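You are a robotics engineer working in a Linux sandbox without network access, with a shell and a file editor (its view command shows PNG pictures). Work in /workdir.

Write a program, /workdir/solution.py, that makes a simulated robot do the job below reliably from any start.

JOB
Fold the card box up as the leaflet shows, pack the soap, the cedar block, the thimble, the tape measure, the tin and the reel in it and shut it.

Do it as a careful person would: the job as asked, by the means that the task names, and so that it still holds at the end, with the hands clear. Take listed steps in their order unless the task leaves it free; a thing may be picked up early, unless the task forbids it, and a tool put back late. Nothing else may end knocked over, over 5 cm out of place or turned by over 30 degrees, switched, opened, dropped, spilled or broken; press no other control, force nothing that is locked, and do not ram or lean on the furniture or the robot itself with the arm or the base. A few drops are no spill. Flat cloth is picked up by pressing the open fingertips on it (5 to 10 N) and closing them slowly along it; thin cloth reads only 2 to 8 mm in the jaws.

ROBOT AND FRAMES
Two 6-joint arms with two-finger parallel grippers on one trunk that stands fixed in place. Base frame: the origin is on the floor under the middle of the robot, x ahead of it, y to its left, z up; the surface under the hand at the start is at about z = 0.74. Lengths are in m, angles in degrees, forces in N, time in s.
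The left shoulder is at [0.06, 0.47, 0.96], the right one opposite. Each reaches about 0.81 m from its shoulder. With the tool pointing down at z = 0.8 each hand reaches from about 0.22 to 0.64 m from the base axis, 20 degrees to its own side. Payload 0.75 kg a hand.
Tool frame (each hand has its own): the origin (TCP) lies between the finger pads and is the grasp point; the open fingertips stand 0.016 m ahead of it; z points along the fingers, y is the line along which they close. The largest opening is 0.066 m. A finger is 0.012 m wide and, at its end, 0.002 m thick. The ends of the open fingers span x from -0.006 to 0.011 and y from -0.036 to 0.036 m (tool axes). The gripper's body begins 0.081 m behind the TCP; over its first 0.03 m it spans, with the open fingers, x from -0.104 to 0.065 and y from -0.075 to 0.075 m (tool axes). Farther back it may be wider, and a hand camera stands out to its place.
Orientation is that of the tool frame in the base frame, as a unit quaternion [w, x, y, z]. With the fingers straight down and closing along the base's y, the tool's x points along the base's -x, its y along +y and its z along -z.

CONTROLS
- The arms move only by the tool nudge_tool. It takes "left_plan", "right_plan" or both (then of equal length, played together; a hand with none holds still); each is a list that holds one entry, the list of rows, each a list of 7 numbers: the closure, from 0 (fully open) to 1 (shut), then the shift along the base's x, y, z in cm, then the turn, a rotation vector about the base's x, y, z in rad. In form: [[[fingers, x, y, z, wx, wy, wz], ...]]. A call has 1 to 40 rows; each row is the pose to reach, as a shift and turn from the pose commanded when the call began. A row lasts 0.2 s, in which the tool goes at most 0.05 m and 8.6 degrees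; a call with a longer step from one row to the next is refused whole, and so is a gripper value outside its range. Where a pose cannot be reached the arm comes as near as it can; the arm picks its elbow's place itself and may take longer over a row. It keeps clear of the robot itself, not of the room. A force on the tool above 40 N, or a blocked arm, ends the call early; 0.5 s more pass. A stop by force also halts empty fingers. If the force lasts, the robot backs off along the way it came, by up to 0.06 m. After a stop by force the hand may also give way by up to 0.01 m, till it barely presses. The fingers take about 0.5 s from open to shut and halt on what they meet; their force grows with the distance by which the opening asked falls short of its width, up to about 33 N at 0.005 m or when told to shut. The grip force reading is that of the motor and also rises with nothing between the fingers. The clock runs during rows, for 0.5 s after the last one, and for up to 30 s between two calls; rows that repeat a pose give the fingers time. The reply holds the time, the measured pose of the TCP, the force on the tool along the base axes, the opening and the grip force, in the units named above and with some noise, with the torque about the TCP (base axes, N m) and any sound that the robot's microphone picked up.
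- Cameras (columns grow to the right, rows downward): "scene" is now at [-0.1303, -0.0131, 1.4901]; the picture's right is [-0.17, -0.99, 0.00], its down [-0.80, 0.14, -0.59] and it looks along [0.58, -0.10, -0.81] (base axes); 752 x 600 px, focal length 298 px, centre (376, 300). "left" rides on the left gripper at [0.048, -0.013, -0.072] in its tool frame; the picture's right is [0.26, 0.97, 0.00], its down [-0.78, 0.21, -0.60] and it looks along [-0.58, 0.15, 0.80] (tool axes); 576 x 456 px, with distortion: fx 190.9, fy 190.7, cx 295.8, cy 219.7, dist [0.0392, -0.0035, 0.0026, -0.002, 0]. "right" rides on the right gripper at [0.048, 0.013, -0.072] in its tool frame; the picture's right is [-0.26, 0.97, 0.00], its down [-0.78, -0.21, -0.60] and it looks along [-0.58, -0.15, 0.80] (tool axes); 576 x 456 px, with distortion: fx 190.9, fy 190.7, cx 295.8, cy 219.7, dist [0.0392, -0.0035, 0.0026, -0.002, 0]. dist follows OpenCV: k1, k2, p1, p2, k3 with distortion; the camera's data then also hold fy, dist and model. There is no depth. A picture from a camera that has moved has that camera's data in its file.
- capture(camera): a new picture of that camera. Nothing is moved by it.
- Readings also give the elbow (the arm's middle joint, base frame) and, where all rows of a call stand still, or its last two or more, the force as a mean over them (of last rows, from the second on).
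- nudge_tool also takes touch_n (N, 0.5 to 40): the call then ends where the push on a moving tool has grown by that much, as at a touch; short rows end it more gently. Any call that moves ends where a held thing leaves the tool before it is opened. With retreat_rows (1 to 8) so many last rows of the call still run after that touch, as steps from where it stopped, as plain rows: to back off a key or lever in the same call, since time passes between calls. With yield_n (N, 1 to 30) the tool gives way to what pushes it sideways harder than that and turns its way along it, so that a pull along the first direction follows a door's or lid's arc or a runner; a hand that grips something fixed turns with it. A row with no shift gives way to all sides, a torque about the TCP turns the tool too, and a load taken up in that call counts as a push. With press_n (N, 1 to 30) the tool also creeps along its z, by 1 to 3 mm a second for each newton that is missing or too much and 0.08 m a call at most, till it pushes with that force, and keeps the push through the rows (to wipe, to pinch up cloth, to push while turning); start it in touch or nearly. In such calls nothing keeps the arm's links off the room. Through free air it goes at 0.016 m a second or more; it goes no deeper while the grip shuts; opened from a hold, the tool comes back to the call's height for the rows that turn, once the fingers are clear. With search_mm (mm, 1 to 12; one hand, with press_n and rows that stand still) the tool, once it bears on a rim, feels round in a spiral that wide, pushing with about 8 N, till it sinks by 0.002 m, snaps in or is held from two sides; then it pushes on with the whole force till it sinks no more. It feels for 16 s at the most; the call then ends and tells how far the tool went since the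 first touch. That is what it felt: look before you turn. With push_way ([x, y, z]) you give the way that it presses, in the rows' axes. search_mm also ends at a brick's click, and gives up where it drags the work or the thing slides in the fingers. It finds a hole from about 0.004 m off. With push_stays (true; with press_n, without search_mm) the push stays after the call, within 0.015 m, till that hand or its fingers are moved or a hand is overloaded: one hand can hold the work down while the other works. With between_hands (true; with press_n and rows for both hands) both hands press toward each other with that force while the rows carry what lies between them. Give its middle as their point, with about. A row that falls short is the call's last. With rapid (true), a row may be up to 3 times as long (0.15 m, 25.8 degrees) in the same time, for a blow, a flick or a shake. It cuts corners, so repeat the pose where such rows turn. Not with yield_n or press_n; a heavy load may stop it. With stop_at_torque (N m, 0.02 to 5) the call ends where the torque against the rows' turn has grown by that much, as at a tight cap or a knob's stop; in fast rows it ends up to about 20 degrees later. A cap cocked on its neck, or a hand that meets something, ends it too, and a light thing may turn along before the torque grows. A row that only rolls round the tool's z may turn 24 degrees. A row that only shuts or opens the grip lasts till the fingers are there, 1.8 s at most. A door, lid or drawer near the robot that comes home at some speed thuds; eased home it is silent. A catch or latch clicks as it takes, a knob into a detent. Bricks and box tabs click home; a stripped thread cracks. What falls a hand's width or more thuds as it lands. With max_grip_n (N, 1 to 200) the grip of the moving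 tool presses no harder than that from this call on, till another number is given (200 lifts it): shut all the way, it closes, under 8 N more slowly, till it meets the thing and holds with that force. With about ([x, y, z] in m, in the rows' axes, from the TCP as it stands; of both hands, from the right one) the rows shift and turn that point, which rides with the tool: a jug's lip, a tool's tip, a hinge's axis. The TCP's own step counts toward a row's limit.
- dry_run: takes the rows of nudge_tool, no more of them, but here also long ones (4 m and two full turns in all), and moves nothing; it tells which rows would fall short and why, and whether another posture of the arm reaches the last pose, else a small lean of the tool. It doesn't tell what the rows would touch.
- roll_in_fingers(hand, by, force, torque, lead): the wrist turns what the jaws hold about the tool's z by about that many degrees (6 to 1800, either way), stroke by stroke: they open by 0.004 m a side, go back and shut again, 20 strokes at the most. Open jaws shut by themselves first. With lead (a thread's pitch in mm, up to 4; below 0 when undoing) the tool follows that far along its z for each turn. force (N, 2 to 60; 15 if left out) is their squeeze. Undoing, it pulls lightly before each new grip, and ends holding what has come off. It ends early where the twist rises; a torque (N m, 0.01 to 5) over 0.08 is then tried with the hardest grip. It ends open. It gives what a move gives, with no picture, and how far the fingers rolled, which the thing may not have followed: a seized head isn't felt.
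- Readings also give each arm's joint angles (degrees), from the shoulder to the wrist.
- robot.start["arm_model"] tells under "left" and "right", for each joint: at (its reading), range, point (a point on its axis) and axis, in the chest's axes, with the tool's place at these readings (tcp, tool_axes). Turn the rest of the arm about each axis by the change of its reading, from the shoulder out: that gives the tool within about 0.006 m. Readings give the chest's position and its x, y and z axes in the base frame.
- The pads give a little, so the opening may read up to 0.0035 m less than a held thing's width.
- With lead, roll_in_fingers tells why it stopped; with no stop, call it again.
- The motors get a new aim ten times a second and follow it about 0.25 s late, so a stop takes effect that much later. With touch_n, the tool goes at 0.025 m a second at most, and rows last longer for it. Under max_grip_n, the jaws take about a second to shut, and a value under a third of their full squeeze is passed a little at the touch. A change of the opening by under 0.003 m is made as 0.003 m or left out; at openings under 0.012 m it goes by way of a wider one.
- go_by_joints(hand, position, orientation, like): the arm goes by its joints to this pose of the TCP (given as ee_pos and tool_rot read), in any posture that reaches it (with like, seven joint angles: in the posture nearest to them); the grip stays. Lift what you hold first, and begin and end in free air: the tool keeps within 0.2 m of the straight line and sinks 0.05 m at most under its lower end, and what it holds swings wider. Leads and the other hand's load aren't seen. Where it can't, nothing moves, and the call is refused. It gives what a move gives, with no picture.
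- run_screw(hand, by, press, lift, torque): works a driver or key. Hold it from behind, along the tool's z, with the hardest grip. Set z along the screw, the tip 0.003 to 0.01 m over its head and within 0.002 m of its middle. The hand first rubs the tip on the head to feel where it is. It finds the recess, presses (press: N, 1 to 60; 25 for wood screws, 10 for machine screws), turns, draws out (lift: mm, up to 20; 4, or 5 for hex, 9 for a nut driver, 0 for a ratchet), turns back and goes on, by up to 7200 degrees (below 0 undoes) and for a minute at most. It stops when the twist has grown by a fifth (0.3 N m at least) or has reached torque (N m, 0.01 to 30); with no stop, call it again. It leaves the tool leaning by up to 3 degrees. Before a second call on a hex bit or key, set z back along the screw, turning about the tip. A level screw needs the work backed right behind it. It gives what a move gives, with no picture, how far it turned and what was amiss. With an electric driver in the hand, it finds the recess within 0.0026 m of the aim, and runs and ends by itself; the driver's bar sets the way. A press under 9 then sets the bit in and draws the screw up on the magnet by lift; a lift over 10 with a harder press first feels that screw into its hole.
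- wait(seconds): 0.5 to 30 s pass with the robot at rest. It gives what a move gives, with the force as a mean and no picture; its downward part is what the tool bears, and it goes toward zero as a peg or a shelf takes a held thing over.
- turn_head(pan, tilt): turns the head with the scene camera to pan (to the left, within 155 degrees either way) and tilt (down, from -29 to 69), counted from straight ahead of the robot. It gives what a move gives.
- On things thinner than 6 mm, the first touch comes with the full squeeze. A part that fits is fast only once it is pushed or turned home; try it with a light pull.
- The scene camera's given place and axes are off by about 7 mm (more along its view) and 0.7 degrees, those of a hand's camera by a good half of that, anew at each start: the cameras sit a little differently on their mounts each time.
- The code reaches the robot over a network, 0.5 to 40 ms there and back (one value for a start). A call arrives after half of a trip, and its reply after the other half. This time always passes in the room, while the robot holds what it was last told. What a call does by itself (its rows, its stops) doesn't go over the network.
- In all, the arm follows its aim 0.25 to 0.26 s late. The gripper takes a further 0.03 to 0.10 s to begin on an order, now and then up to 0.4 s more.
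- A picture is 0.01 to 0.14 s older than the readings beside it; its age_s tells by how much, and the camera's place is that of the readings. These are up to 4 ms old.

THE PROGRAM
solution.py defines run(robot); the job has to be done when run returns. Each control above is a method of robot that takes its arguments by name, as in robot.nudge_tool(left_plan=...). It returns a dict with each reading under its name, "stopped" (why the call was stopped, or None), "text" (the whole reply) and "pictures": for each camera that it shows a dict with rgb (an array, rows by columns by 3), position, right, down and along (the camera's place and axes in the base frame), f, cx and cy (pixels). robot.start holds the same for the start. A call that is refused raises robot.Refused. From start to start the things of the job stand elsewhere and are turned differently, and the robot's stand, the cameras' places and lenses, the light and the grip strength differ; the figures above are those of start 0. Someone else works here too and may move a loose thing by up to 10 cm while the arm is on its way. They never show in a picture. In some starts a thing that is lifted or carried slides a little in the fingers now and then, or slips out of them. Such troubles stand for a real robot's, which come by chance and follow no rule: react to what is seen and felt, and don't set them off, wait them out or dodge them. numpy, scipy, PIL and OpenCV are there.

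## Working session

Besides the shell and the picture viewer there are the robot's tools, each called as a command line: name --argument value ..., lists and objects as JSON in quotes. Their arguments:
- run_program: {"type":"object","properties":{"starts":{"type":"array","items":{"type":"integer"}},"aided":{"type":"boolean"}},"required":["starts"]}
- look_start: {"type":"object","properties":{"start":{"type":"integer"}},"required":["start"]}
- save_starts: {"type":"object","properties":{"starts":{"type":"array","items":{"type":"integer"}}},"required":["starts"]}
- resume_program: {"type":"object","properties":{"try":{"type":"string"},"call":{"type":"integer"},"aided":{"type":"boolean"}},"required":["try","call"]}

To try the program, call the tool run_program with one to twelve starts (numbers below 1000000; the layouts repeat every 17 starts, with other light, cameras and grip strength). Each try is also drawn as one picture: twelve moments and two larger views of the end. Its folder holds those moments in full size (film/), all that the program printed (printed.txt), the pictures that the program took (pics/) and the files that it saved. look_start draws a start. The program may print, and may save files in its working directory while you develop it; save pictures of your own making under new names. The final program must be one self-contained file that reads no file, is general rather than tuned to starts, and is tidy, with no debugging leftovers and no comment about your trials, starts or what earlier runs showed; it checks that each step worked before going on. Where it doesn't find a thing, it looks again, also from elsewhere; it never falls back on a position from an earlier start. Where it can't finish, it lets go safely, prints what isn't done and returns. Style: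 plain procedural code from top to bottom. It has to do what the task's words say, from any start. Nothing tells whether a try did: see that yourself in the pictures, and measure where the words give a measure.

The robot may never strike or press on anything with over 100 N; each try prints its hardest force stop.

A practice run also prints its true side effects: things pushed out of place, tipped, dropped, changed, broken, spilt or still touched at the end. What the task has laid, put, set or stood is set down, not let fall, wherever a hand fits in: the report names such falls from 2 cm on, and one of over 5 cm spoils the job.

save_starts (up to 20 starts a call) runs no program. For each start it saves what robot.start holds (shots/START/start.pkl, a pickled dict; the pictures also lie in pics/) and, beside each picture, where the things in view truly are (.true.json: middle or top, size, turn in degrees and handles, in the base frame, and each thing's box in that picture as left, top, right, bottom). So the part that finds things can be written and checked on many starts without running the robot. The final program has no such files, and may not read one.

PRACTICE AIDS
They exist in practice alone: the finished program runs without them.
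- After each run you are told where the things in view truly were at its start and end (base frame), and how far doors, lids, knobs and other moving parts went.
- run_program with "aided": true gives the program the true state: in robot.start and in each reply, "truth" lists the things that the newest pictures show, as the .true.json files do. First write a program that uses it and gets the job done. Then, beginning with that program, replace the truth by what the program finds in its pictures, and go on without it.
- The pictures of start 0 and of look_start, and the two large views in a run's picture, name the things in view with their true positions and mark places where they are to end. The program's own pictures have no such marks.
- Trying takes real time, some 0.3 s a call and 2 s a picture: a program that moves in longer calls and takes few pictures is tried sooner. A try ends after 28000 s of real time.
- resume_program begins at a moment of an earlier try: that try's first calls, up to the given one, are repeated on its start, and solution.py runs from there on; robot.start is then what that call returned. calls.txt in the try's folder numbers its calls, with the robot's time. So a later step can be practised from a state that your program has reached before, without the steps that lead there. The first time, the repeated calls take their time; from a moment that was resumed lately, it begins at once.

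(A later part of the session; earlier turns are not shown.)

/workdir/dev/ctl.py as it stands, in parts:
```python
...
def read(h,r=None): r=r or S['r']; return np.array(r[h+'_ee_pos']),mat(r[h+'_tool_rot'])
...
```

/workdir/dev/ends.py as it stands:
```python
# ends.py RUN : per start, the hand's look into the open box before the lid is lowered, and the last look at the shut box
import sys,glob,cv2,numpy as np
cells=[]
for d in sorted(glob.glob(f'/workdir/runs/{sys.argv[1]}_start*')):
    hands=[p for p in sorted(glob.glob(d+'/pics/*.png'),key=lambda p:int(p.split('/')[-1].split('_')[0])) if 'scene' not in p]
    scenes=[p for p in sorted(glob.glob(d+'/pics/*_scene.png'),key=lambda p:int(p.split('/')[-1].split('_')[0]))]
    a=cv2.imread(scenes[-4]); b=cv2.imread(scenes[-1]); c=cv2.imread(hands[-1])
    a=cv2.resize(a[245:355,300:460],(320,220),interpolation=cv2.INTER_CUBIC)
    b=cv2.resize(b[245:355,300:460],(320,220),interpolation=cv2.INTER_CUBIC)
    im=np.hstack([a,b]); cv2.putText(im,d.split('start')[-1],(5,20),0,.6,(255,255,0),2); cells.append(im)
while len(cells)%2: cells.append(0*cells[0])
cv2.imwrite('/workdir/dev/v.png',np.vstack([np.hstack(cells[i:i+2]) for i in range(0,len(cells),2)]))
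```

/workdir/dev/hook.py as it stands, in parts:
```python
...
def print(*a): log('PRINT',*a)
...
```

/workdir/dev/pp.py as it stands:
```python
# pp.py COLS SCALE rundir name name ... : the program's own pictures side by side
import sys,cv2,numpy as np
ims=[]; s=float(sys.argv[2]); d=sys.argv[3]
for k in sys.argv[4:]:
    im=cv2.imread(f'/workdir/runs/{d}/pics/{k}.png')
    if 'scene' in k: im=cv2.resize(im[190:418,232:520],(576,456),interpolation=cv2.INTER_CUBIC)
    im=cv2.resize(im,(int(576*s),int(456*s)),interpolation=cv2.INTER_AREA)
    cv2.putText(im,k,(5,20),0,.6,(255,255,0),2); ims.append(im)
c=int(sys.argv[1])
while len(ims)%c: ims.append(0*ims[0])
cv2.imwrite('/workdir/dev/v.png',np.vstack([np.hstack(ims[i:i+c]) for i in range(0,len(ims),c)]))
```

run_program --starts '[235,236,237,238,239,240,241,242,243,244,245,246]'

```text
start 235: the program ran to its end; ended at 1213 s after 723 calls; force stops 0; side effects: none; picture: runs/117_start235/film.png
truly, at the start (base frame, m): card box middle [0.381, 0.02, 0.741], turned -167.0 degrees; soap middle [0.444, 0.382, 0.75], turned -126.0 degrees; card box inside top [0.381, 0.019, 0.743], turned -167.0 degrees; cedar block middle [0.314, -0.427, 0.749], turned 46.0 degrees; thimble middle [0.347, -0.339, 0.751], turned -49.0 degrees; tape measure middle [0.453, -0.45, 0.748], turned -145.0 degrees; tin middle [0.594, 0.351, 0.749], turned -44.0 degrees; reel middle [0.377, 0.327, 0.752], turned -73.0 degrees; card box front wall middle [0.356, 0.123, 0.741], turned to -0.0 degrees (shut 90.0, open 0.0); card box wall top middle [0.35, 0.15, 0.741], turned to -0.0 degrees (shut 90.0, open 0.0); card box inner wall middle [0.344, 0.176, 0.741], turned to 0.0 degrees (shut 90.0, open 0.0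); card box right back ear middle [0.288, -0.11, 0.741], turned to 0.0 degrees (shut 90.0, open 0.0); card box right front ear middle [0.239, 0.097, 0.741], turned to -0.0 degrees (shut 90.0, open 0.0); card box back wall middle [0.405, -0.083, 0.741], turned to -0.0 degrees (shut 90.0, open 0.0); card box right lid wing middle [0.321, -0.209, 0.741], turned to 0.0 degrees (shut 90.0, open 0.0); card box lid middle [0.428, -0.18, 0.741], turned to 0.0 degrees (shut 90.0, open 0.0)
truly, at the end (base frame, m): card box middle [0.401, 0.002, 0.741], turned -179.0 degrees
truly, parts that move: card box front wall turns from 90 (shut) to 0 (open) degrees: -0 at the start, -0 to 91.5 on the way, 89.4 at the end; card box wall top turns from 90 (shut) to 0 (open) degrees: -0 at the start, -0 to 98.8 on the way, 86 at the end; card box inner wall turns from 90 (shut) to 0 (open) degrees: 0 at the start, -2 to 107.6 on the way, 93.1 at the end; card box right back ear turns from 90 (shut) to 0 (open) degrees: 0 at the start, 0 to 145.4 on the way, 89.5 at the end; card box right front ear turns from 90 (shut) to 0 (open) degrees: -0 at the start, -0 to 149.8 on the way, 89.6 at the end; card box back wall turns from 90 (shut) to 0 (open) degrees: -0 at the start, -0.6 to 90.5 on the way, 87.6 at the end; card box right lid wing turns from 90 (shut) to 0 (open) degrees: 0 at the start, 0 to 162.5 on the way, 95.8 at the end; card box lid turns from 90 (shut) to 0 (open) degrees: 0 at the start, -0.4 to 94.9 on the way, 94.9 at the end
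fold side far: the box has moved
The box is folded and shut.
All things are packed.

start 236: the program ran to its end; ended at 1198 s after 716 calls; force stops 0; side effects: none; picture: runs/117_start236/film.png
truly, at the start (base frame, m): card box middle [0.405, -0.031, 0.741], turned 161.0 degrees; soap middle [0.339, 0.282, 0.75], turned -91.0 degrees; card box inside top [0.404, -0.033, 0.743], turned 161.0 degrees; cedar block middle [0.546, -0.341, 0.749], turned -70.0 degrees; thimble middle [0.468, -0.432, 0.751], turned 143.0 degrees; tape measure middle [0.311, -0.449, 0.748], turned 180.0 degrees; tin middle [0.462, 0.408, 0.749], turned -74.0 degrees; reel middle [0.525, 0.25, 0.752], turned -176.0 degrees; card box right front ear middle [0.327, 0.11, 0.741], turned to -0.0 degrees (shut 90.0, open 0.0); card box back wall middle [0.37, -0.131, 0.741], turned to -0.0 degrees (shut 90.0, open 0.0); card box lid middle [0.336, -0.226, 0.741], turned to 0.0 degrees (shut 90.0, open 0.0); card box right lid wing middle [0.231, -0.192, 0.741], turned to 0.0 degrees (shut 90.0, open 0.0); card box right back ear middle [0.256, -0.091, 0.741], turned to 0.0 degrees (shut 90.0, open 0.0); card box wall top middle [0.449, 0.094, 0.741], turned to -0.0 degrees (shut 90.0, open 0.0); card box inner wall middle [0.458, 0.119, 0.741], turned to 0.0 degrees (shut 90.0, open 0.0); card box front wall middle [0.44, 0.068, 0.741], turned to -0.0 degrees (shut 90.0, open 0.0)
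truly, at the end (base frame, m): card box middle [0.406, 0.002, 0.741], turned -179.0 degrees
truly, parts that move: card box right front ear turns from 90 (shut) to 0 (open) degrees: -0 at the start, -0 to 146.1 on the way, 89.6 at the end; card box back wall turns from 90 (shut) to 0 (open) degrees: -0 at the start, -1.8 to 90.5 on the way, 87.6 at the end; card box lid turns from 90 (shut) to 0 (open) degrees: 0 at the start, -0.9 to 94.9 on the way, 94.9 at the end; card box right lid wing turns from 90 (shut) to 0 (open) degrees: 0 at the start, -0.1 to 164.7 on the way, 95.8 at the end; card box right back ear turns from 90 (shut) to 0 (open) degrees: 0 at the start, 0 to 146.2 on the way, 89.5 at the end; card box wall top turns from 90 (shut) to 0 (open) degrees: -0 at the start, -1.1 to 97.1 on the way, 88.7 at the end; card box inner wall turns from 90 (shut) to 0 (open) degrees: 0 at the start, -0.1 to 107.4 on the way, 90.4 at the end; card box front wall turns from 90 (shut) to 0 (open) degrees: -0 at the start, -0 to 91.4 on the way, 89.4 at the end
The box is folded and shut.
All things are packed.

start 237: the program ran to its end; ended at 1194 s after 702 calls; force stops 0; side effects: none; picture: runs/117_start237/film.png
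truly, at the start (base frame, m): card box middle [0.414, 0.1, 0.741], turned 179.0 degrees; soap middle [0.236, 0.25, 0.75], turned -123.0 degrees; card box inside top [0.414, 0.098, 0.743], turned 179.0 degrees; cedar block middle [0.334, -0.379, 0.749], turned -173.0 degrees; thimble middle [0.465, -0.279, 0.751], turned 3.0 degrees; tape measure middle [0.486, -0.341, 0.748], turned 81.0 degrees; tin middle [0.564, 0.285, 0.749], turned 51.0 degrees; reel middle [0.307, 0.433, 0.752], turned -10.0 degrees; card box right side middle [0.293, 0.102, 0.741], turned to 0.0 degrees (shut 90.0, open 0.0); card box right front ear middle [0.296, 0.209, 0.741], turned to -0.0 degrees (shut 90.0, open 0.0); card box right lid wing middle [0.3, -0.108, 0.741], turned to 0.0 degrees (shut 90.0, open 0.0); card box front wall middle [0.416, 0.205, 0.741], turned to -0.0 degrees (shut 90.0, open 0.0); card box wall top middle [0.417, 0.233, 0.741], turned to -0.0 degrees (shut 90.0, open 0.0); card box right back ear middle [0.292, -0.003, 0.741], turned to 0.0 degrees (shut 90.0, open 0.0); card box inner wall middle [0.417, 0.26, 0.741], turned to 0.0 degrees (shut 90.0, open 0.0); card box back wall middle [0.412, -0.006, 0.741], turned to -0.0 degrees (shut 90.0, open 0.0)
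truly, at the end (base frame, m): card box middle [0.405, 0.006, 0.741], turned -179.0 degrees; drum shell middle [0.515, -0.77, 0.802], turned -90.0 degrees; drum head middle [0.318, -0.805, 0.749], turned -90.0 degrees
truly, parts that move: card box right side turns from 90 (shut) to 0 (open) degrees: 0 at the start, 0 to 134.3 on the way, 89.7 at the end; card box right front ear turns from 90 (shut) to 0 (open) degrees: -0 at the start, -0.3 to 149.3 on the way, 89.9 at the end; card box right lid wing turns from 90 (shut) to 0 (open) degrees: 0 at the start, 0 to 166.9 on the way, 97.8 at the end; card box front wall turns from 90 (shut) to 0 (open) degrees: -0 at the start, -0 to 91.5 on the way, 89.4 at the end; card box wall top turns from 90 (shut) to 0 (open) degrees: -0 at the start, -0 to 98.5 on the way, 87.2 at the end; card box right back ear turns from 90 (shut) to 0 (open) degrees: 0 at the start, -0.3 to 143.4 on the way, 89.3 at the end; card box inner wall turns from 90 (shut) to 0 (open) degrees: 0 at the start, -2.4 to 108.1 on the way, 91.9 at the end; card box back wall turns from 90 (shut) to 0 (open) degrees: -0 at the start, -0.6 to 90.5 on the way, 87.5 at the end
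clear table: the thimble is not in the fingers
The box is folded and shut.
All things are packed.

start 238: the program ran to its end; ended at 1219 s after 719 calls; force stops 0; side effects: none; picture: runs/117_start238/film.png
truly, at the start (base frame, m): card box middle [0.425, 0.047, 0.741], turned 144.0 degrees; soap middle [0.531, 0.334, 0.75], turned 32.0 degrees; card box inside top [0.424, 0.046, 0.743], turned 144.0 degrees; cedar block middle [0.473, -0.372, 0.749], turned -135.0 degrees; thimble middle [0.721, -0.424, 0.751], turned 57.0 degrees; tape measure middle [0.518, -0.258, 0.748], turned 41.0 degrees; tin middle [0.446, 0.262, 0.749], turned 106.0 degrees; reel middle [0.571, 0.256, 0.752], turned 67.0 degrees; card box left lid wing middle [0.39, -0.187, 0.741], turned to 0.0 degrees (shut 90.0, open 0.0); card box lid middle [0.303, -0.119, 0.741], turned to -0.0 degrees (shut 90.0, open 0.0); card box left back ear middle [0.46, -0.109, 0.741], turned to 0.0 degrees (shut 90.0, open 0.0); card box lid flap middle [0.246, -0.197, 0.741], turned to -0.0 degrees (shut 90.0, open 0.0); card box right side middle [0.328, 0.118, 0.741], turned to 0.0 degrees (shut 90.0, open 0.0); card box back wall middle [0.362, -0.038, 0.741], turned to -0.0 degrees (shut 90.0, open 0.0); card box right front ear middle [0.392, 0.205, 0.741], turned to -0.0 degrees (shut 90.0, open 0.0); card box right back ear middle [0.266, 0.034, 0.741], turned to 0.0 degrees (shut 90.0, open 0.0)
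truly, at the end (base frame, m): card box middle [0.404, 0.011, 0.741], turned -179.0 degrees
truly, parts that move: card box left lid wing turns from 90 (shut) to 0 (open) degrees: 0 at the start, 0 to 172 on the way, 103.1 at the end; card box lid turns from 90 (shut) to 0 (open) degrees: -0 at the start, -0.4 to 94.9 on the way, 94.9 at the end; card box left back ear turns from 90 (shut) to 0 (open) degrees: 0 at the start, -2.1 to 145.5 on the way, 92 at the end; card box lid flap turns from 90 (shut) to 0 (open) degrees: -0 at the start, -29.8 to 107 on the way, 84.8 at the end; card box right side turns from 90 (shut) to 0 (open) degrees: 0 at the start, 0 to 134.1 on the way, 90.1 at the end; card box back wall turns from 90 (shut) to 0 (open) degrees: -0 at the start, -0.1 to 90.5 on the way, 87.6 at the end; card box right front ear turns from 90 (shut) to 0 (open) degrees: -0 at the start, -0.1 to 146 on the way, 89.6 at the end; card box right back ear turns from 90 (shut) to 0 (open) degrees: 0 at the start, -0.1 to 144.9 on the way, 89.5 at the end
The box is folded and shut.
All things are packed.

start 239: the program ran to its end; ended at 1336 s after 817 calls; force stops 0; side effects: none; picture: runs/117_start239/film.png
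truly, at the start (base frame, m): card box middle [0.418, -0.011, 0.741], turned -164.0 degrees; soap middle [0.49, 0.216, 0.75], turned 140.0 degrees; card box inside top [0.418, -0.013, 0.743], turned -164.0 degrees; cedar block middle [0.421, -0.495, 0.749], turned 135.0 degrees; thimble middle [0.299, -0.313, 0.751], turned -119.0 degrees; tape measure middle [0.541, -0.481, 0.748], turned 35.0 degrees; tin middle [0.646, 0.115, 0.749], turned 18.0 degrees; reel middle [0.335, 0.228, 0.752], turned 76.0 degrees; card box wall top middle [0.381, 0.117, 0.741], turned to -0.0 degrees (shut 90.0, open 0.0); card box inner wall middle [0.374, 0.143, 0.741], turned to 0.0 degrees (shut 90.0, open 0.0); card box front wall middle [0.389, 0.091, 0.741], turned to -0.0 degrees (shut 90.0, open 0.0); card box left front ear middle [0.504, 0.125, 0.741], turned to -0.0 degrees (shut 90.0, open 0.0); card box right front ear middle [0.272, 0.059, 0.741], turned to -0.0 degrees (shut 90.0, open 0.0); card box left side middle [0.534, 0.022, 0.741], turned to 0.0 degrees (shut 90.0, open 0.0); card box right side middle [0.302, -0.044, 0.741], turned to 0.0 degrees (shut 90.0, open 0.0); card box right lid wing middle [0.368, -0.243, 0.741], turned to 0.0 degrees (shut 90.0, open 0.0)
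truly, at the end (base frame, m): card box middle [0.407, 0.002, 0.741], turned -179.0 degrees
truly, parts that move: card box wall top turns from 90 (shut) to 0 (open) degrees: -0 at the start, -0 to 97.5 on the way, 88 at the end; card box inner wall turns from 90 (shut) to 0 (open) degrees: 0 at the start, -2.2 to 110.2 on the way, 91.1 at the end; card box front wall turns from 90 (shut) to 0 (open) degrees: -0 at the start, -0 to 91.4 on the way, 89.4 at the end; card box left front ear turns from 90 (shut) to 0 (open) degrees: -0 at the start, -1.7 to 147.2 on the way, 89.6 at the end; card box right front ear turns from 90 (shut) to 0 (open) degrees: -0 at the start, -0.7 to 147.2 on the way, 89.6 at the end; card box left side turns from 90 (shut) to 0 (open) degrees: 0 at the start, 0 to 135.2 on the way, 89.6 at the end; card box right side turns from 90 (shut) to 0 (open) degrees: 0 at the start, 0 to 134.5 on the way, 89.9 at the end; card box right lid wing turns from 90 (shut) to 0 (open) degrees: 0 at the start, 0 to 164.2 on the way, 95.3 at the end
fold side far: the box has moved
The box is folded and shut.
All things are packed.

start 240: the program ran to its end; ended at 1299 s after 782 calls; force stops 1, the hardest at 60 N; side effects: none; picture: runs/117_start240/film.png
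truly, at the start (base frame, m): card box middle [0.41, -0.001, 0.741], turned -163.0 degrees; soap middle [0.307, 0.279, 0.75], turned -64.0 degrees; card box inside top [0.411, -0.003, 0.743], turned -163.0 degrees; cedar block middle [0.543, -0.468, 0.749], turned 172.0 degrees; thimble middle [0.636, -0.098, 0.751], turned 155.0 degrees; tape measure middle [0.342, -0.439, 0.748], turned 154.0 degrees; tin middle [0.418, 0.293, 0.749], turned 53.0 degrees; reel middle [0.483, 0.298, 0.752], turned 108.0 degrees; card box inner wall middle [0.363, 0.152, 0.741], turned to 0.0 degrees (shut 90.0, open 0.0); card box wall top middle [0.371, 0.126, 0.741], turned to -0.0 degrees (shut 90.0, open 0.0); card box front wall middle [0.379, 0.1, 0.741], turned to -0.0 degrees (shut 90.0, open 0.0); card box right front ear middle [0.263, 0.066, 0.741], turned to -0.0 degrees (shut 90.0, open 0.0); card box right back ear middle [0.326, -0.137, 0.741], turned to 0.0 degrees (shut 90.0, open 0.0); card box right side middle [0.295, -0.037, 0.741], turned to 0.0 degrees (shut 90.0, open 0.0); card box right lid wing middle [0.367, -0.234, 0.741], turned to 0.0 degrees (shut 90.0, open 0.0); card box back wall middle [0.442, -0.102, 0.741], turned to -0.0 degrees (shut 90.0, open 0.0)
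truly, at the end (base frame, m): card box middle [0.405, -0.003, 0.741], turned -180.0 degrees
truly, parts that move: card box inner wall turns from 90 (shut) to 0 (open) degrees: 0 at the start, -2.4 to 110 on the way, 95.5 at the end; card box wall top turns from 90 (shut) to 0 (open) degrees: -0 at the start, -0 to 98.4 on the way, 83.6 at the end; card box front wall turns from 90 (shut) to 0 (open) degrees: -0 at the start, -0 to 91.4 on the way, 89.4 at the end; card box right front ear turns from 90 (shut) to 0 (open) degrees: -0 at the start, -0 to 145.8 on the way, 89.6 at the end; card box right back ear turns from 90 (shut) to 0 (open) degrees: 0 at the start, 0 to 146.8 on the way, 90.1 at the end; card box right side turns from 90 (shut) to 0 (open) degrees: 0 at the start, 0 to 134 on the way, 89.6 at the end; card box right lid wing turns from 90 (shut) to 0 (open) degrees: 0 at the start, 0 to 165.5 on the way, 99.1 at the end; card box back wall turns from 90 (shut) to 0 (open) degrees: -0 at the start, -0.2 to 90.5 on the way, 88 at the end
clear table: the thimble is not in the fingers
pack soap: stopped in row 4 (left hand): the held thing left the tool; the commanded pose is now the measured one
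pack soap: stopped in row 12 (left hand): the held thing left the tool; the commanded pose is now the measured one
The box is folded and shut.
All things are packed.

start 241: the program ran to its end; ended at 1254 s after 768 calls; force stops 0; side effects: none; picture: runs/117_start241/film.png
truly, at the start (base frame, m): card box middle [0.461, 0.038, 0.741], turned 170.0 degrees; soap middle [0.327, 0.25, 0.75], turned 178.0 degrees; card box inside top [0.461, 0.036, 0.743], turned 170.0 degrees; cedar block middle [0.466, -0.359, 0.749], turned 149.0 degrees; thimble middle [0.665, -0.249, 0.751], turned 0.0 degrees; tape measure middle [0.3, -0.329, 0.748], turned 110.0 degrees; tin middle [0.578, 0.314, 0.749], turned -100.0 degrees; reel middle [0.5, 0.265, 0.752], turned -121.0 degrees; card box right front ear middle [0.36, 0.164, 0.741], turned to -0.0 degrees (shut 90.0, open 0.0); card box front wall middle [0.479, 0.142, 0.741], turned to -0.0 degrees (shut 90.0, open 0.0); card box wall top middle [0.484, 0.169, 0.741], turned to -0.0 degrees (shut 90.0, open 0.0); card box right lid wing middle [0.317, -0.15, 0.741], turned to 0.0 degrees (shut 90.0, open 0.0); card box inner wall middle [0.488, 0.196, 0.741], turned to 0.0 degrees (shut 90.0, open 0.0); card box right back ear middle [0.325, -0.045, 0.741], turned to 0.0 degrees (shut 90.0, open 0.0); card box right side middle [0.342, 0.058, 0.741], turned to 0.0 degrees (shut 90.0, open 0.0); card box lid middle [0.426, -0.165, 0.741], turned to 0.0 degrees (shut 90.0, open 0.0)
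truly, at the end (base frame, m): card box middle [0.403, -0.003, 0.741], turned 180.0 degrees
truly, parts that move: card box right front ear turns from 90 (shut) to 0 (open) degrees: -0 at the start, -0 to 143.3 on the way, 89.6 at the end; card box front wall turns from 90 (shut) to 0 (open) degrees: -0 at the start, -0 to 91.4 on the way, 89.4 at the end; card box wall top turns from 90 (shut) to 0 (open) degrees: -0 at the start, -0 to 98.3 on the way, 83.3 at the end; card box right lid wing turns from 90 (shut) to 0 (open) degrees: 0 at the start, 0 to 172 on the way, 96.3 at the end; card box inner wall turns from 90 (shut) to 0 (open) degrees: 0 at the start, -0.8 to 107 on the way, 95.8 at the end; card box right back ear turns from 90 (shut) to 0 (open) degrees: 0 at the start, 0 to 145.5 on the way, 90 at the end; card box right side turns from 90 (shut) to 0 (open) degrees: 0 at the start, 0 to 132.9 on the way, 90.2 at the end; card box lid turns from 90 (shut) to 0 (open) degrees: 0 at the start, -0.7 to 94.9 on the way, 94.9 at the end
pack soap: a joint of the left arm is at its end
The box is folded and shut.
All things are packed.

start 242: the program ran to its end; ended at 1276 s after 773 calls; force stops 0; side effects: none; picture: runs/117_start242/film.png
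truly, at the start (base frame, m): card box middle [0.477, 0.011, 0.741], turned 175.0 degrees; soap middle [0.321, 0.267, 0.75], turned -178.0 degrees; card box inside top [0.477, 0.01, 0.743], turned 175.0 degrees; cedar block middle [0.607, -0.363, 0.749], turned 130.0 degrees; thimble middle [0.281, -0.293, 0.751], turned -144.0 degrees; tape measure middle [0.32, -0.374, 0.748], turned -85.0 degrees; tin middle [0.627, 0.255, 0.749], turned -8.0 degrees; reel middle [0.524, 0.27, 0.752], turned 6.0 degrees; card box right front ear middle [0.366, 0.128, 0.741], turned to -0.0 degrees (shut 90.0, open 0.0); card box right side middle [0.357, 0.021, 0.741], turned to 0.0 degrees (shut 90.0, open 0.0); card box front wall middle [0.486, 0.117, 0.741], turned to -0.0 degrees (shut 90.0, open 0.0); card box wall top middle [0.488, 0.144, 0.741], turned to -0.0 degrees (shut 90.0, open 0.0); card box inner wall middle [0.49, 0.171, 0.741], turned to 0.0 degrees (shut 90.0, open 0.0); card box right back ear middle [0.349, -0.084, 0.741], turned to 0.0 degrees (shut 90.0, open 0.0); card box right lid wing middle [0.35, -0.188, 0.741], turned to 0.0 degrees (shut 90.0, open 0.0); card box back wall middle [0.469, -0.094, 0.741], turned to -0.0 degrees (shut 90.0, open 0.0)
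truly, at the end (base frame, m): card box middle [0.398, 0.007, 0.741], turned -179.0 degrees
truly, parts that move: card box right front ear turns from 90 (shut) to 0 (open) degrees: -0 at the start, -0 to 145 on the way, 89.6 at the end; card box right side turns from 90 (shut) to 0 (open) degrees: 0 at the start, 0 to 132 on the way, 90.1 at the end; card box front wall turns from 90 (shut) to 0 (open) degrees: -0 at the start, -0 to 91.4 on the way, 89.4 at the end; card box wall top turns from 90 (shut) to 0 (open) degrees: -0 at the start, -2.5 to 97.4 on the way, 86.1 at the end; card box inner wall turns from 90 (shut) to 0 (open) degrees: 0 at the start, 0 to 110 on the way, 93 at the end; card box right back ear turns from 90 (shut) to 0 (open) degrees: 0 at the start, 0 to 143.9 on the way, 89.6 at the end; card box right lid wing turns from 90 (shut) to 0 (open) degrees: 0 at the start, 0 to 165.7 on the way, 100.6 at the end; card box back wall turns from 90 (shut) to 0 (open) degrees: -0 at the start, -0.8 to 90.5 on the way, 88.1 at the end
pack cedar block: stopped in row 6 (right hand): the held thing left the tool; the commanded pose is now the measured one
pack thimble: stopped in row 9 (right hand): the held thing left the tool; the commanded pose is now the measured one
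The box is folded and shut.
All things are packed.

start 243: the program ran to its end; ended at 1243 s after 755 calls; force stops 0; side effects: none; picture: runs/117_start243/film.png
truly, at the start (base frame, m): card box middle [0.337, -0.077, 0.741], turned -148.0 degrees; soap middle [0.504, 0.238, 0.75], turned 72.0 degrees; card box inside top [0.338, -0.079, 0.743], turned -148.0 degrees; cedar block middle [0.27, -0.311, 0.749], turned 85.0 degrees; thimble middle [0.369, -0.464, 0.751], turned -84.0 degrees; tape measure middle [0.601, -0.384, 0.748], turned -54.0 degrees; tin middle [0.519, 0.334, 0.749], turned 92.0 degrees; reel middle [0.249, 0.339, 0.752], turned 11.0 degrees; card box left front ear middle [0.382, 0.078, 0.741], turned to -0.0 degrees (shut 90.0, open 0.0); card box wall top middle [0.267, 0.036, 0.741], turned to -0.0 degrees (shut 90.0, open 0.0); card box front wall middle [0.281, 0.012, 0.741], turned to -0.0 degrees (shut 90.0, open 0.0); card box inner wall middle [0.252, 0.058, 0.741], turned to 0.0 degrees (shut 90.0, open 0.0); card box lid middle [0.447, -0.252, 0.741], turned to 0.0 degrees (shut 90.0, open 0.0); card box lid flap middle [0.497, -0.334, 0.741], turned to 0.0 degrees (shut 90.0, open 0.0); card box right lid wing middle [0.355, -0.313, 0.741], turned to 0.0 degrees (shut 90.0, open 0.0); card box left side middle [0.44, -0.013, 0.741], turned to 0.0 degrees (shut 90.0, open 0.0)
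truly, at the end (base frame, m): card box middle [0.408, 0.002, 0.741], turned -180.0 degrees
truly, parts that move: card box left front ear turns from 90 (shut) to 0 (open) degrees: -0 at the start, -2.1 to 146.5 on the way, 89.6 at the end; card box wall top turns from 90 (shut) to 0 (open) degrees: -0 at the start, -0 to 98.6 on the way, 82.7 at the end; card box front wall turns from 90 (shut) to 0 (open) degrees: -0 at the start, -0 to 91.4 on the way, 89.4 at the end; card box inner wall turns from 90 (shut) to 0 (open) degrees: 0 at the start, -2.4 to 107.4 on the way, 96.4 at the end; card box lid turns from 90 (shut) to 0 (open) degrees: 0 at the start, -0.6 to 94.4 on the way, 94.4 at the end; card box lid flap turns from 90 (shut) to 0 (open) degrees: 0 at the start, -24.9 to 104.9 on the way, 85.4 at the end; card box right lid wing turns from 90 (shut) to 0 (open) degrees: 0 at the start, -0.3 to 163.9 on the way, 98.2 at the end; card box left side turns from 90 (shut) to 0 (open) degrees: 0 at the start, 0 to 135.4 on the way, 89.6 at the end
fold side far: the box has moved
The box is folded and shut.
All things are packed.

start 244: the program ran to its end; ended at 1288 s after 780 calls; force stops 0; side effects: none; picture: runs/117_start244/film.png
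truly, at the start (base frame, m): card box middle [0.452, -0.073, 0.741], turned 12.0 degrees; soap middle [0.428, 0.318, 0.75], turned 37.0 degrees; card box inside top [0.452, -0.071, 0.743], turned 12.0 degrees; cedar block middle [0.617, -0.493, 0.749], turned -94.0 degrees; thimble middle [0.487, -0.321, 0.751], turned 158.0 degrees; tape measure middle [0.703, -0.363, 0.748], turned 53.0 degrees; tin middle [0.392, 0.415, 0.749], turned 146.0 degrees; reel middle [0.343, 0.308, 0.752], turned -77.0 degrees; card box left lid wing middle [0.301, 0.109, 0.741], turned to 0.0 degrees (shut 90.0, open 0.0); card box lid middle [0.41, 0.129, 0.741], turned to 0.0 degrees (shut 90.0, open 0.0); card box left back ear middle [0.313, 0.005, 0.741], turned to 0.0 degrees (shut 90.0, open 0.0); card box lid flap middle [0.391, 0.223, 0.741], turned to 0.0 degrees (shut 90.0, open 0.0); card box back wall middle [0.431, 0.03, 0.741], turned to -0.0 degrees (shut 90.0, open 0.0); card box left side middle [0.334, -0.098, 0.741], turned to 0.0 degrees (shut 90.0, open 0.0); card box left front ear middle [0.356, -0.203, 0.741], turned to -0.0 degrees (shut 90.0, open 0.0); card box right lid wing middle [0.518, 0.154, 0.741], turned to 0.0 degrees (shut 90.0, open 0.0)
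truly, at the end (base frame, m): card box middle [0.4, -0.003, 0.741], turned -1.0 degrees
truly, parts that move: card box left lid wing turns from 90 (shut) to 0 (open) degrees: 0 at the start, -0.5 to 172 on the way, 93.2 at the end; card box lid turns from 90 (shut) to 0 (open) degrees: 0 at the start, -0.5 to 94 on the way, 94 at the end; card box left back ear turns from 90 (shut) to 0 (open) degrees: 0 at the start, 0 to 144.7 on the way, 90 at the end; card box lid flap turns from 90 (shut) to 0 (open) degrees: 0 at the start, -28.8 to 110.1 on the way, 85.8 at the end; card box back wall turns from 90 (shut) to 0 (open) degrees: -0 at the start, -0.4 to 90.5 on the way, 87.9 at the end; card box left side turns from 90 (shut) to 0 (open) degrees: 0 at the start, 0 to 129.5 on the way, 89.5 at the end; card box left front ear turns from 90 (shut) to 0 (open) degrees: -0 at the start, -0 to 144.2 on the way, 89.6 at the end; card box right lid wing turns from 90 (shut) to 0 (open) degrees: 0 at the start, 0 to 166.3 on the way, 99.8 at the end
pack soap: stopped in row 6 (left hand): the held thing left the tool; the commanded pose is now the measured one
pack tape measure: stopped in row 22 (right hand): the held thing left the tool; the commanded pose is now the measured one
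pack tape measure: the tape measure is not in the fingers
The box is folded and shut.
All things are packed.

start 245: the program ran to its end; ended at 1194 s after 706 calls; force stops 0; side effects: none; picture: runs/117_start245/film.png
truly, at the start (base frame, m): card box middle [0.451, 0.01, 0.741], turned -174.0 degrees; soap middle [0.57, 0.316, 0.75], turned -145.0 degrees; card box inside top [0.451, 0.009, 0.743], turned -174.0 degrees; cedar block middle [0.404, -0.362, 0.749], turned -159.0 degrees; thimble middle [0.612, -0.432, 0.751], turned -69.0 degrees; tape measure middle [0.283, -0.286, 0.748], turned -47.0 degrees; tin middle [0.456, 0.268, 0.749], turned 136.0 degrees; reel middle [0.378, 0.354, 0.752], turned -112.0 degrees; card box right back ear middle [0.343, -0.107, 0.741], turned to 0.0 degrees (shut 90.0, open 0.0); card box right lid wing middle [0.364, -0.21, 0.741], turned to 0.0 degrees (shut 90.0, open 0.0); card box back wall middle [0.463, -0.095, 0.741], turned to -0.0 degrees (shut 90.0, open 0.0); card box lid middle [0.474, -0.195, 0.741], turned to 0.0 degrees (shut 90.0, open 0.0); card box right side middle [0.331, -0.003, 0.741], turned to 0.0 degrees (shut 90.0, open 0.0); card box inner wall middle [0.434, 0.17, 0.741], turned to 0.0 degrees (shut 90.0, open 0.0); card box wall top middle [0.437, 0.143, 0.741], turned to -0.0 degrees (shut 90.0, open 0.0); card box front wall middle [0.44, 0.116, 0.741], turned to -0.0 degrees (shut 90.0, open 0.0)
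truly, at the end (base frame, m): card box middle [0.398, -0.003, 0.741], turned 180.0 degrees; card box inside top [0.398, -0.005, 0.743], turned 180.0 degrees
truly, parts that move: card box right back ear turns from 90 (shut) to 0 (open) degrees: 0 at the start, 0 to 146 on the way, 89.5 at the end; card box right lid wing turns from 90 (shut) to 0 (open) degrees: 0 at the start, 0 to 164.7 on the way, 98.6 at the end; card box back wall turns from 90 (shut) to 0 (open) degrees: -0 at the start, -0.3 to 90.5 on the way, 87.6 at the end; card box lid turns from 90 (shut) to 0 (open) degrees: 0 at the start, -0.9 to 94.9 on the way, 94.9 at the end; card box right side turns from 90 (shut) to 0 (open) degrees: 0 at the start, 0 to 133.3 on the way, 89.7 at the end; card box inner wall turns from 90 (shut) to 0 (open) degrees: 0 at the start, -2.7 to 106.4 on the way, 95.7 at the end; card box wall top turns from 90 (shut) to 0 (open) degrees: -0 at the start, -0 to 96.9 on the way, 83.4 at the end; card box front wall turns from 90 (shut) to 0 (open) degrees: -0 at the start, -0 to 91.4 on the way, 89.4 at the end
The box is folded and shut.
All things are packed.

start 246: the program ran to its end; ended at 1222 s after 739 calls; force stops 0; side effects: none; picture: runs/117_start246/film.png
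truly, at the start (base frame, m): card box middle [0.485, 0.01, 0.741], turned 166.0 degrees; soap middle [0.415, 0.371, 0.75], turned 84.0 degrees; card box inside top [0.485, 0.008, 0.743], turned 166.0 degrees; cedar block middle [0.584, -0.458, 0.749], turned -83.0 degrees; thimble middle [0.526, -0.419, 0.751], turned 63.0 degrees; tape measure middle [0.623, -0.27, 0.748], turned 33.0 degrees; tin middle [0.345, 0.281, 0.749], turned 76.0 degrees; reel middle [0.516, 0.268, 0.752], turned 68.0 degrees; card box right front ear middle [0.394, 0.143, 0.741], turned to -0.0 degrees (shut 90.0, open 0.0); card box right side middle [0.368, 0.039, 0.741], turned to 0.0 degrees (shut 90.0, open 0.0); card box right back ear middle [0.343, -0.063, 0.741], turned to 0.0 degrees (shut 90.0, open 0.0); card box front wall middle [0.511, 0.112, 0.741], turned to -0.0 degrees (shut 90.0, open 0.0); card box wall top middle [0.517, 0.139, 0.741], turned to -0.0 degrees (shut 90.0, open 0.0); card box right lid wing middle [0.328, -0.167, 0.741], turned to 0.0 degrees (shut 90.0, open 0.0); card box inner wall middle [0.524, 0.165, 0.741], turned to 0.0 degrees (shut 90.0, open 0.0); card box lid middle [0.436, -0.19, 0.741], turned to 0.0 degrees (shut 90.0, open 0.0)
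truly, at the end (base frame, m): card box middle [0.391, 0.015, 0.741], turned -180.0 degrees
truly, parts that move: card box right front ear turns from 90 (shut) to 0 (open) degrees: -0 at the start, -0 to 144.4 on the way, 89.6 at the end; card box right side turns from 90 (shut) to 0 (open) degrees: 0 at the start, 0 to 132.2 on the way, 89.9 at the end; card box right back ear turns from 90 (shut) to 0 (open) degrees: 0 at the start, 0 to 142.9 on the way, 90 at the end; card box front wall turns from 90 (shut) to 0 (open) degrees: -0 at the start, -0 to 91.4 on the way, 89.4 at the end; card box wall top turns from 90 (shut) to 0 (open) degrees: -0 at the start, -0.6 to 96.8 on the way, 84.1 at the end; card box right lid wing turns from 90 (shut) to 0 (open) degrees: 0 at the start, -0.1 to 166.6 on the way, 99.8 at the end; card box inner wall turns from 90 (shut) to 0 (open) degrees: 0 at the start, 0 to 105.4 on the way, 95 at the end; card box lid turns from 90 (shut) to 0 (open) degrees: 0 at the start, -0.4 to 94.9 on the way, 94.9 at the end
clear table: the tin is not in the fingers
The box is folded and shut.
All things are packed.
```

```bash
cd /workdir; sed -i 's/245:355,300:460/262:372,300:460/g' dev/ends.py; python3 dev/ends.py 117; python3 - <<'EOF'
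import re
L=[l.split() for l in open('/workdir/runs/117_start240/calls.txt') if l[0].isdigit()]
s=''.join({'nudge_tool':'n','go_by_joints':'J','capture':'c','wait':'w','turn_head':'h'}[l[3]] for l in L)
for i in range(0,len(s),100): print(L[i][0],L[i][1],s[i:i+100])
EOF
ls runs/117_start240/pics/*.png | xargs -n1 basename | sed 's/.png//' | awk -F_ '($1>30&&$1<175)||($1>600&&$1<720)' | tr '\n' ' '
```

```text
1 0.8 JJhJJcJcJcJcJcJcJJcJcJcJcJcJcJncnnnnnnnnnJncnnnnnnnnnnnnnJncnnnnnnnnnJncnJncnnnnnnnJJJnccJcJncnnnnnn
101 140.0 nnnnJcJnccnnnJnccnnnnncccncccnnJJnccnnnnnnJnccnnnnnnnnnwnnnJnccnnnJnccnnncccnnwnnJnccJnccnnnnnJnccnn
201 285.8 nnnnncccncccnnJJnccnnnnnJnccnnnnnnnnnnwnnnJnccnnJnccnnnnnncccnnwnnJnccJnccnnnnJnccnnncccnnJnccnnnJnc
301 428.3 cnnnnnwnnJnccJnccnnnnwnnJnccnJnccnnnnJnccnnnnnwnnJnccJnccnnnnnwnnJnccnJJnccnnJnccnnnnnnnnnwnnnJnccnJ
401 624.8 nccnnnnwnnnnnnnnnnnJnccnnnJJnccnnnccnJnccnnnnnwnnJnccnJnccnnnnnnnnwnnnnJnccnJnccnnnnwnJnnJnccnnnnncc
501 818.8 nnJnccnnnnnnnwnnnnJnccnJnccnnnJwnnJnccnnnnnccnnJnccnnnnnwnnnJnnnJnccJnccnnnccnnnnJcJncnnnnnnnJnnJJnn
601 1001.0 nJJnccJnccJcJncnnnnnnJnnnJJnccJnccJcJncnnnnccnnnnnnnnJncnnnnnccnnnnJncnnnnccnnnnJJncnnnnnccnnnnnnnnJ
701 1148.0 ncnnnnnnccnnnnnnnnJncnnnnccnnnnnJJnccJnccnnnnJnccnnnnncccnnnnnnnnnnnnnnnJwnnnJnccJ
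031_right 034_scene 037_left 052_left 072_left 087_right 092_right 106_scene 107_left 109_scene 112_right 127_scene 130_scene 131_left 137_scene 138_right 144_scene 145_left 146_right 148_scene 149_left 150_right 157_scene 158_left 168_scene 169_right 602_scene 603_left 606_scene 607_left 611_scene 612_left 618_scene 621_left 640_scene 641_left 644_scene 645_left 647_scene 650_left 664_scene 665_left 668_scene 669_left 671_scene 674_left 679_scene 680_left 691_left 697_scene 698_left 705_left 710_scene 711_left 719_right 
```

View /workdir/dev/v.png

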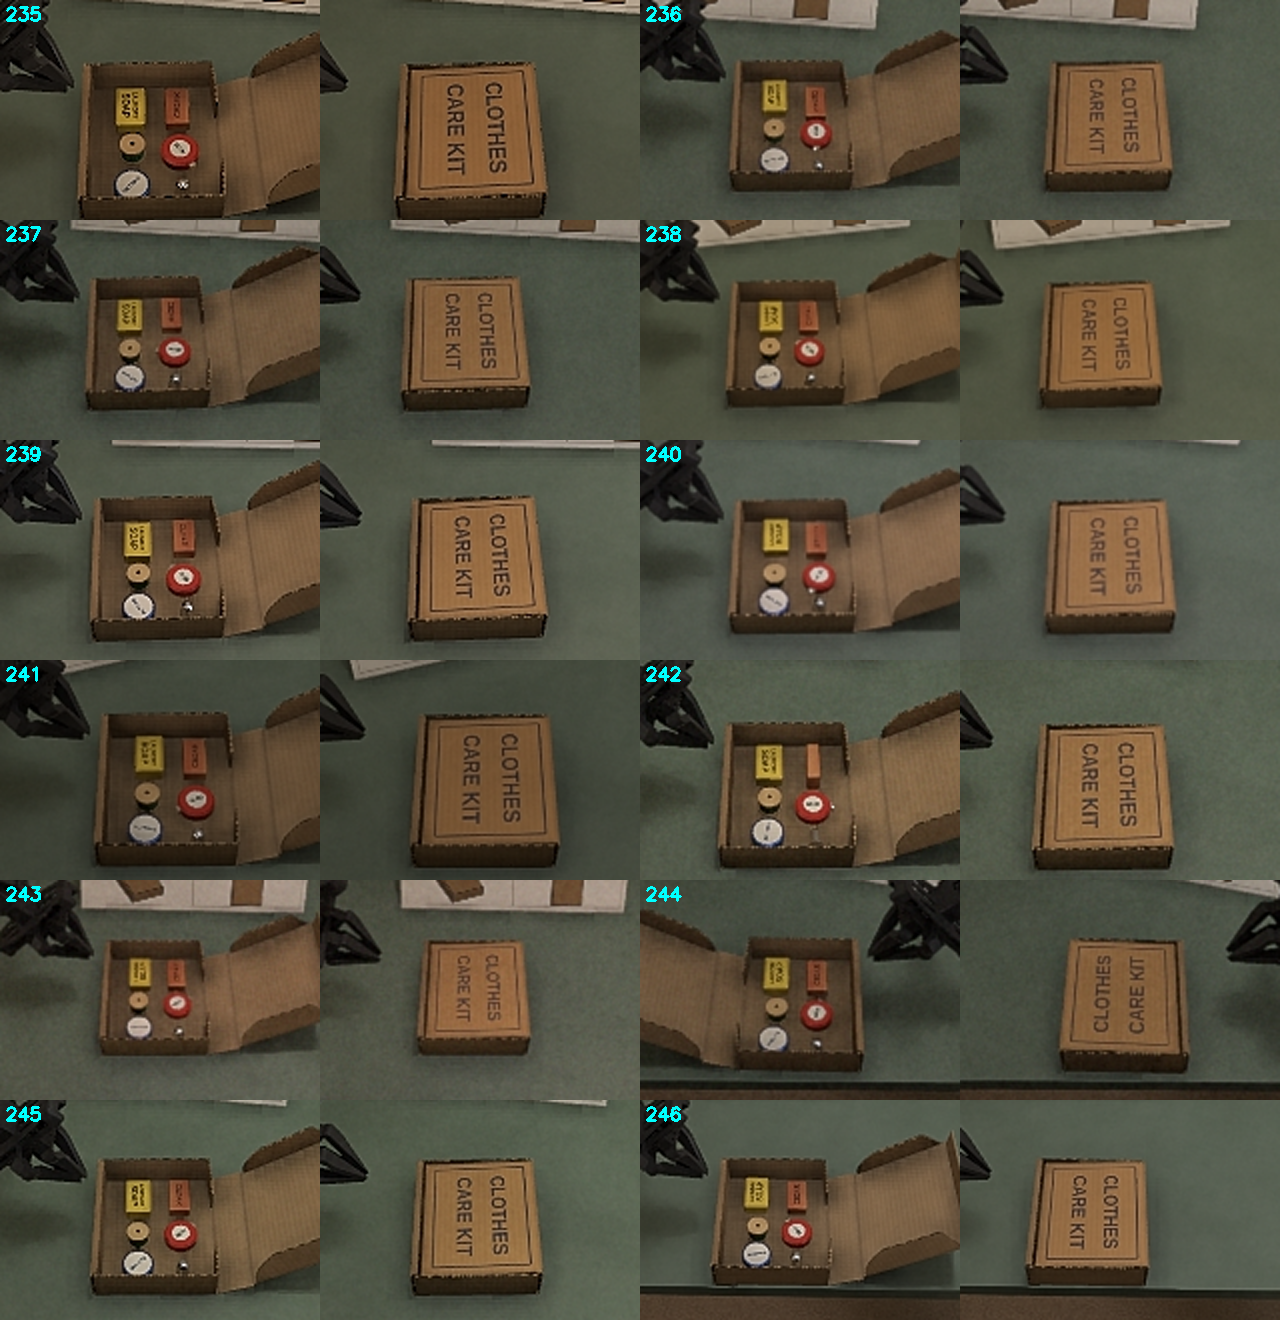

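View /workdir/runs/117_start245/film.png

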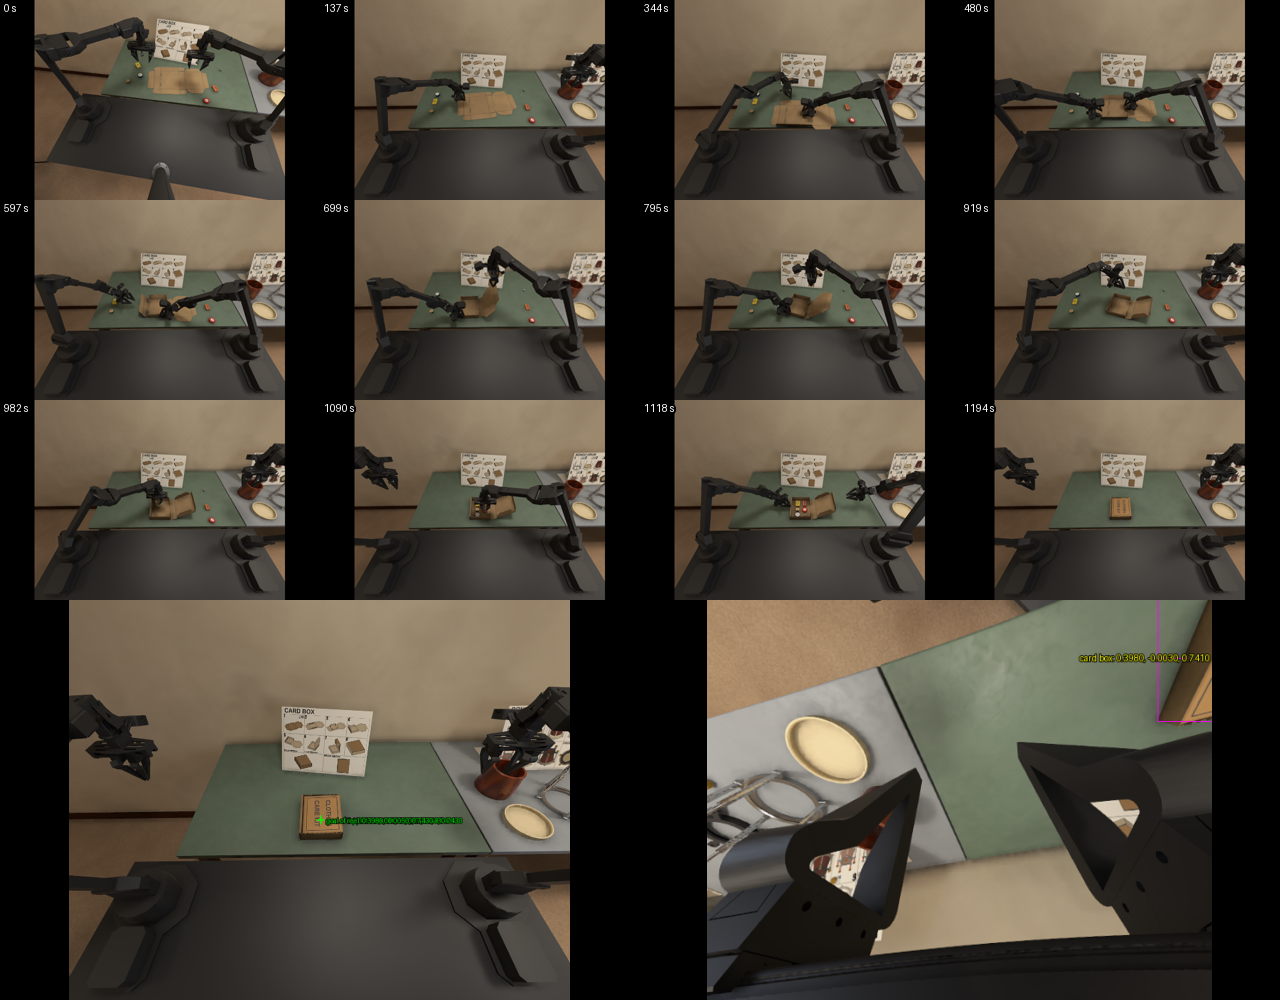

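```bash
cd /workdir && sed -n 584,612p runs/117_start240/calls.txt | sed 's/nudge_tool/n/;s/go_by_joints/J/' | tr '\n' ';'; echo; python3 - <<'EOF'
import glob,re
for d in sorted(glob.glob('/workdir/runs/1[01][4789]_start*')):
    P=open(d+'/printed.txt').read()
    if 'left the tool' in P:
        L=[l.split() for l in open(d+'/calls.txt') if l[0].isdigit()]
        s=''.join({'nudge_tool':'n','go_by_joints':'J','capture':'c','wait':'w','turn_head':'h'}[l[3]] for l in L)
        print(d[14:],P.count('left the tool'),[m.group(0)[-22:] for m in re.finditer(r'Jncn+Jn+J[nJ]*',s)])
EOF
python3 dev/pp.py 4 .55 117_start240 618_scene 621_left 640_scene 650_left
```

```text
584 977.5 s J;585 979.0 s n;586 979.0 s capture;587 980.8 s n;588 981.5 s n;589 982.2 s n;590 982.9 s n;591 984.0 s n;592 987.0 s n;593 988.7 s n;594 989.4 s J;595 993.5 s n;596 995.1 s n;597 995.9 s J;598 996.6 s J;599 997.7 s n;600 999.2 s n;601 1001.0 s n;602 1003.7 s J;603 1005.3 s J;604 1006.2 s n;605 1006.2 s capture;606 1006.3 s capture;607 1007.9 s J;608 1008.7 s n;609 1008.7 s capture;610 1008.7 s capture;611 1012.3 s J;612 1012.3 s capture;
104_start203 2 ['JncnnnnnnnJnnnJJJn', 'JncnnnnnnnJnnnJJn']
104_start208 2 ['JncnnnnnnJnnnnnJJn']
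104_start211 1 ['JncnnnnJnnnnnJJn']
108_start214 1 ['JncnnnnJnnnnnJJn']
108_start216 1 ['JncnnnnJnnnJJn']
108_start219 1 ['JncnnnnnJnnnJJn']
109_start217 1 []
109_start224 1 ['JncnnnnJnnnJJJn']
109_start232 1 ['JncnnnnnJnnnJJn']
117_start240 2 ['JncnnnnnnnJnnJJnnnJJn', 'JncnnnnnnJnnnJJn']
117_start242 2 ['JncnnnnnJnnnJJn', 'JncnnnnnJnnnJJn']
117_start244 2 ['JncnnnnJnnnJJn', 'JncnnnnnJnnnnnJJn']
```

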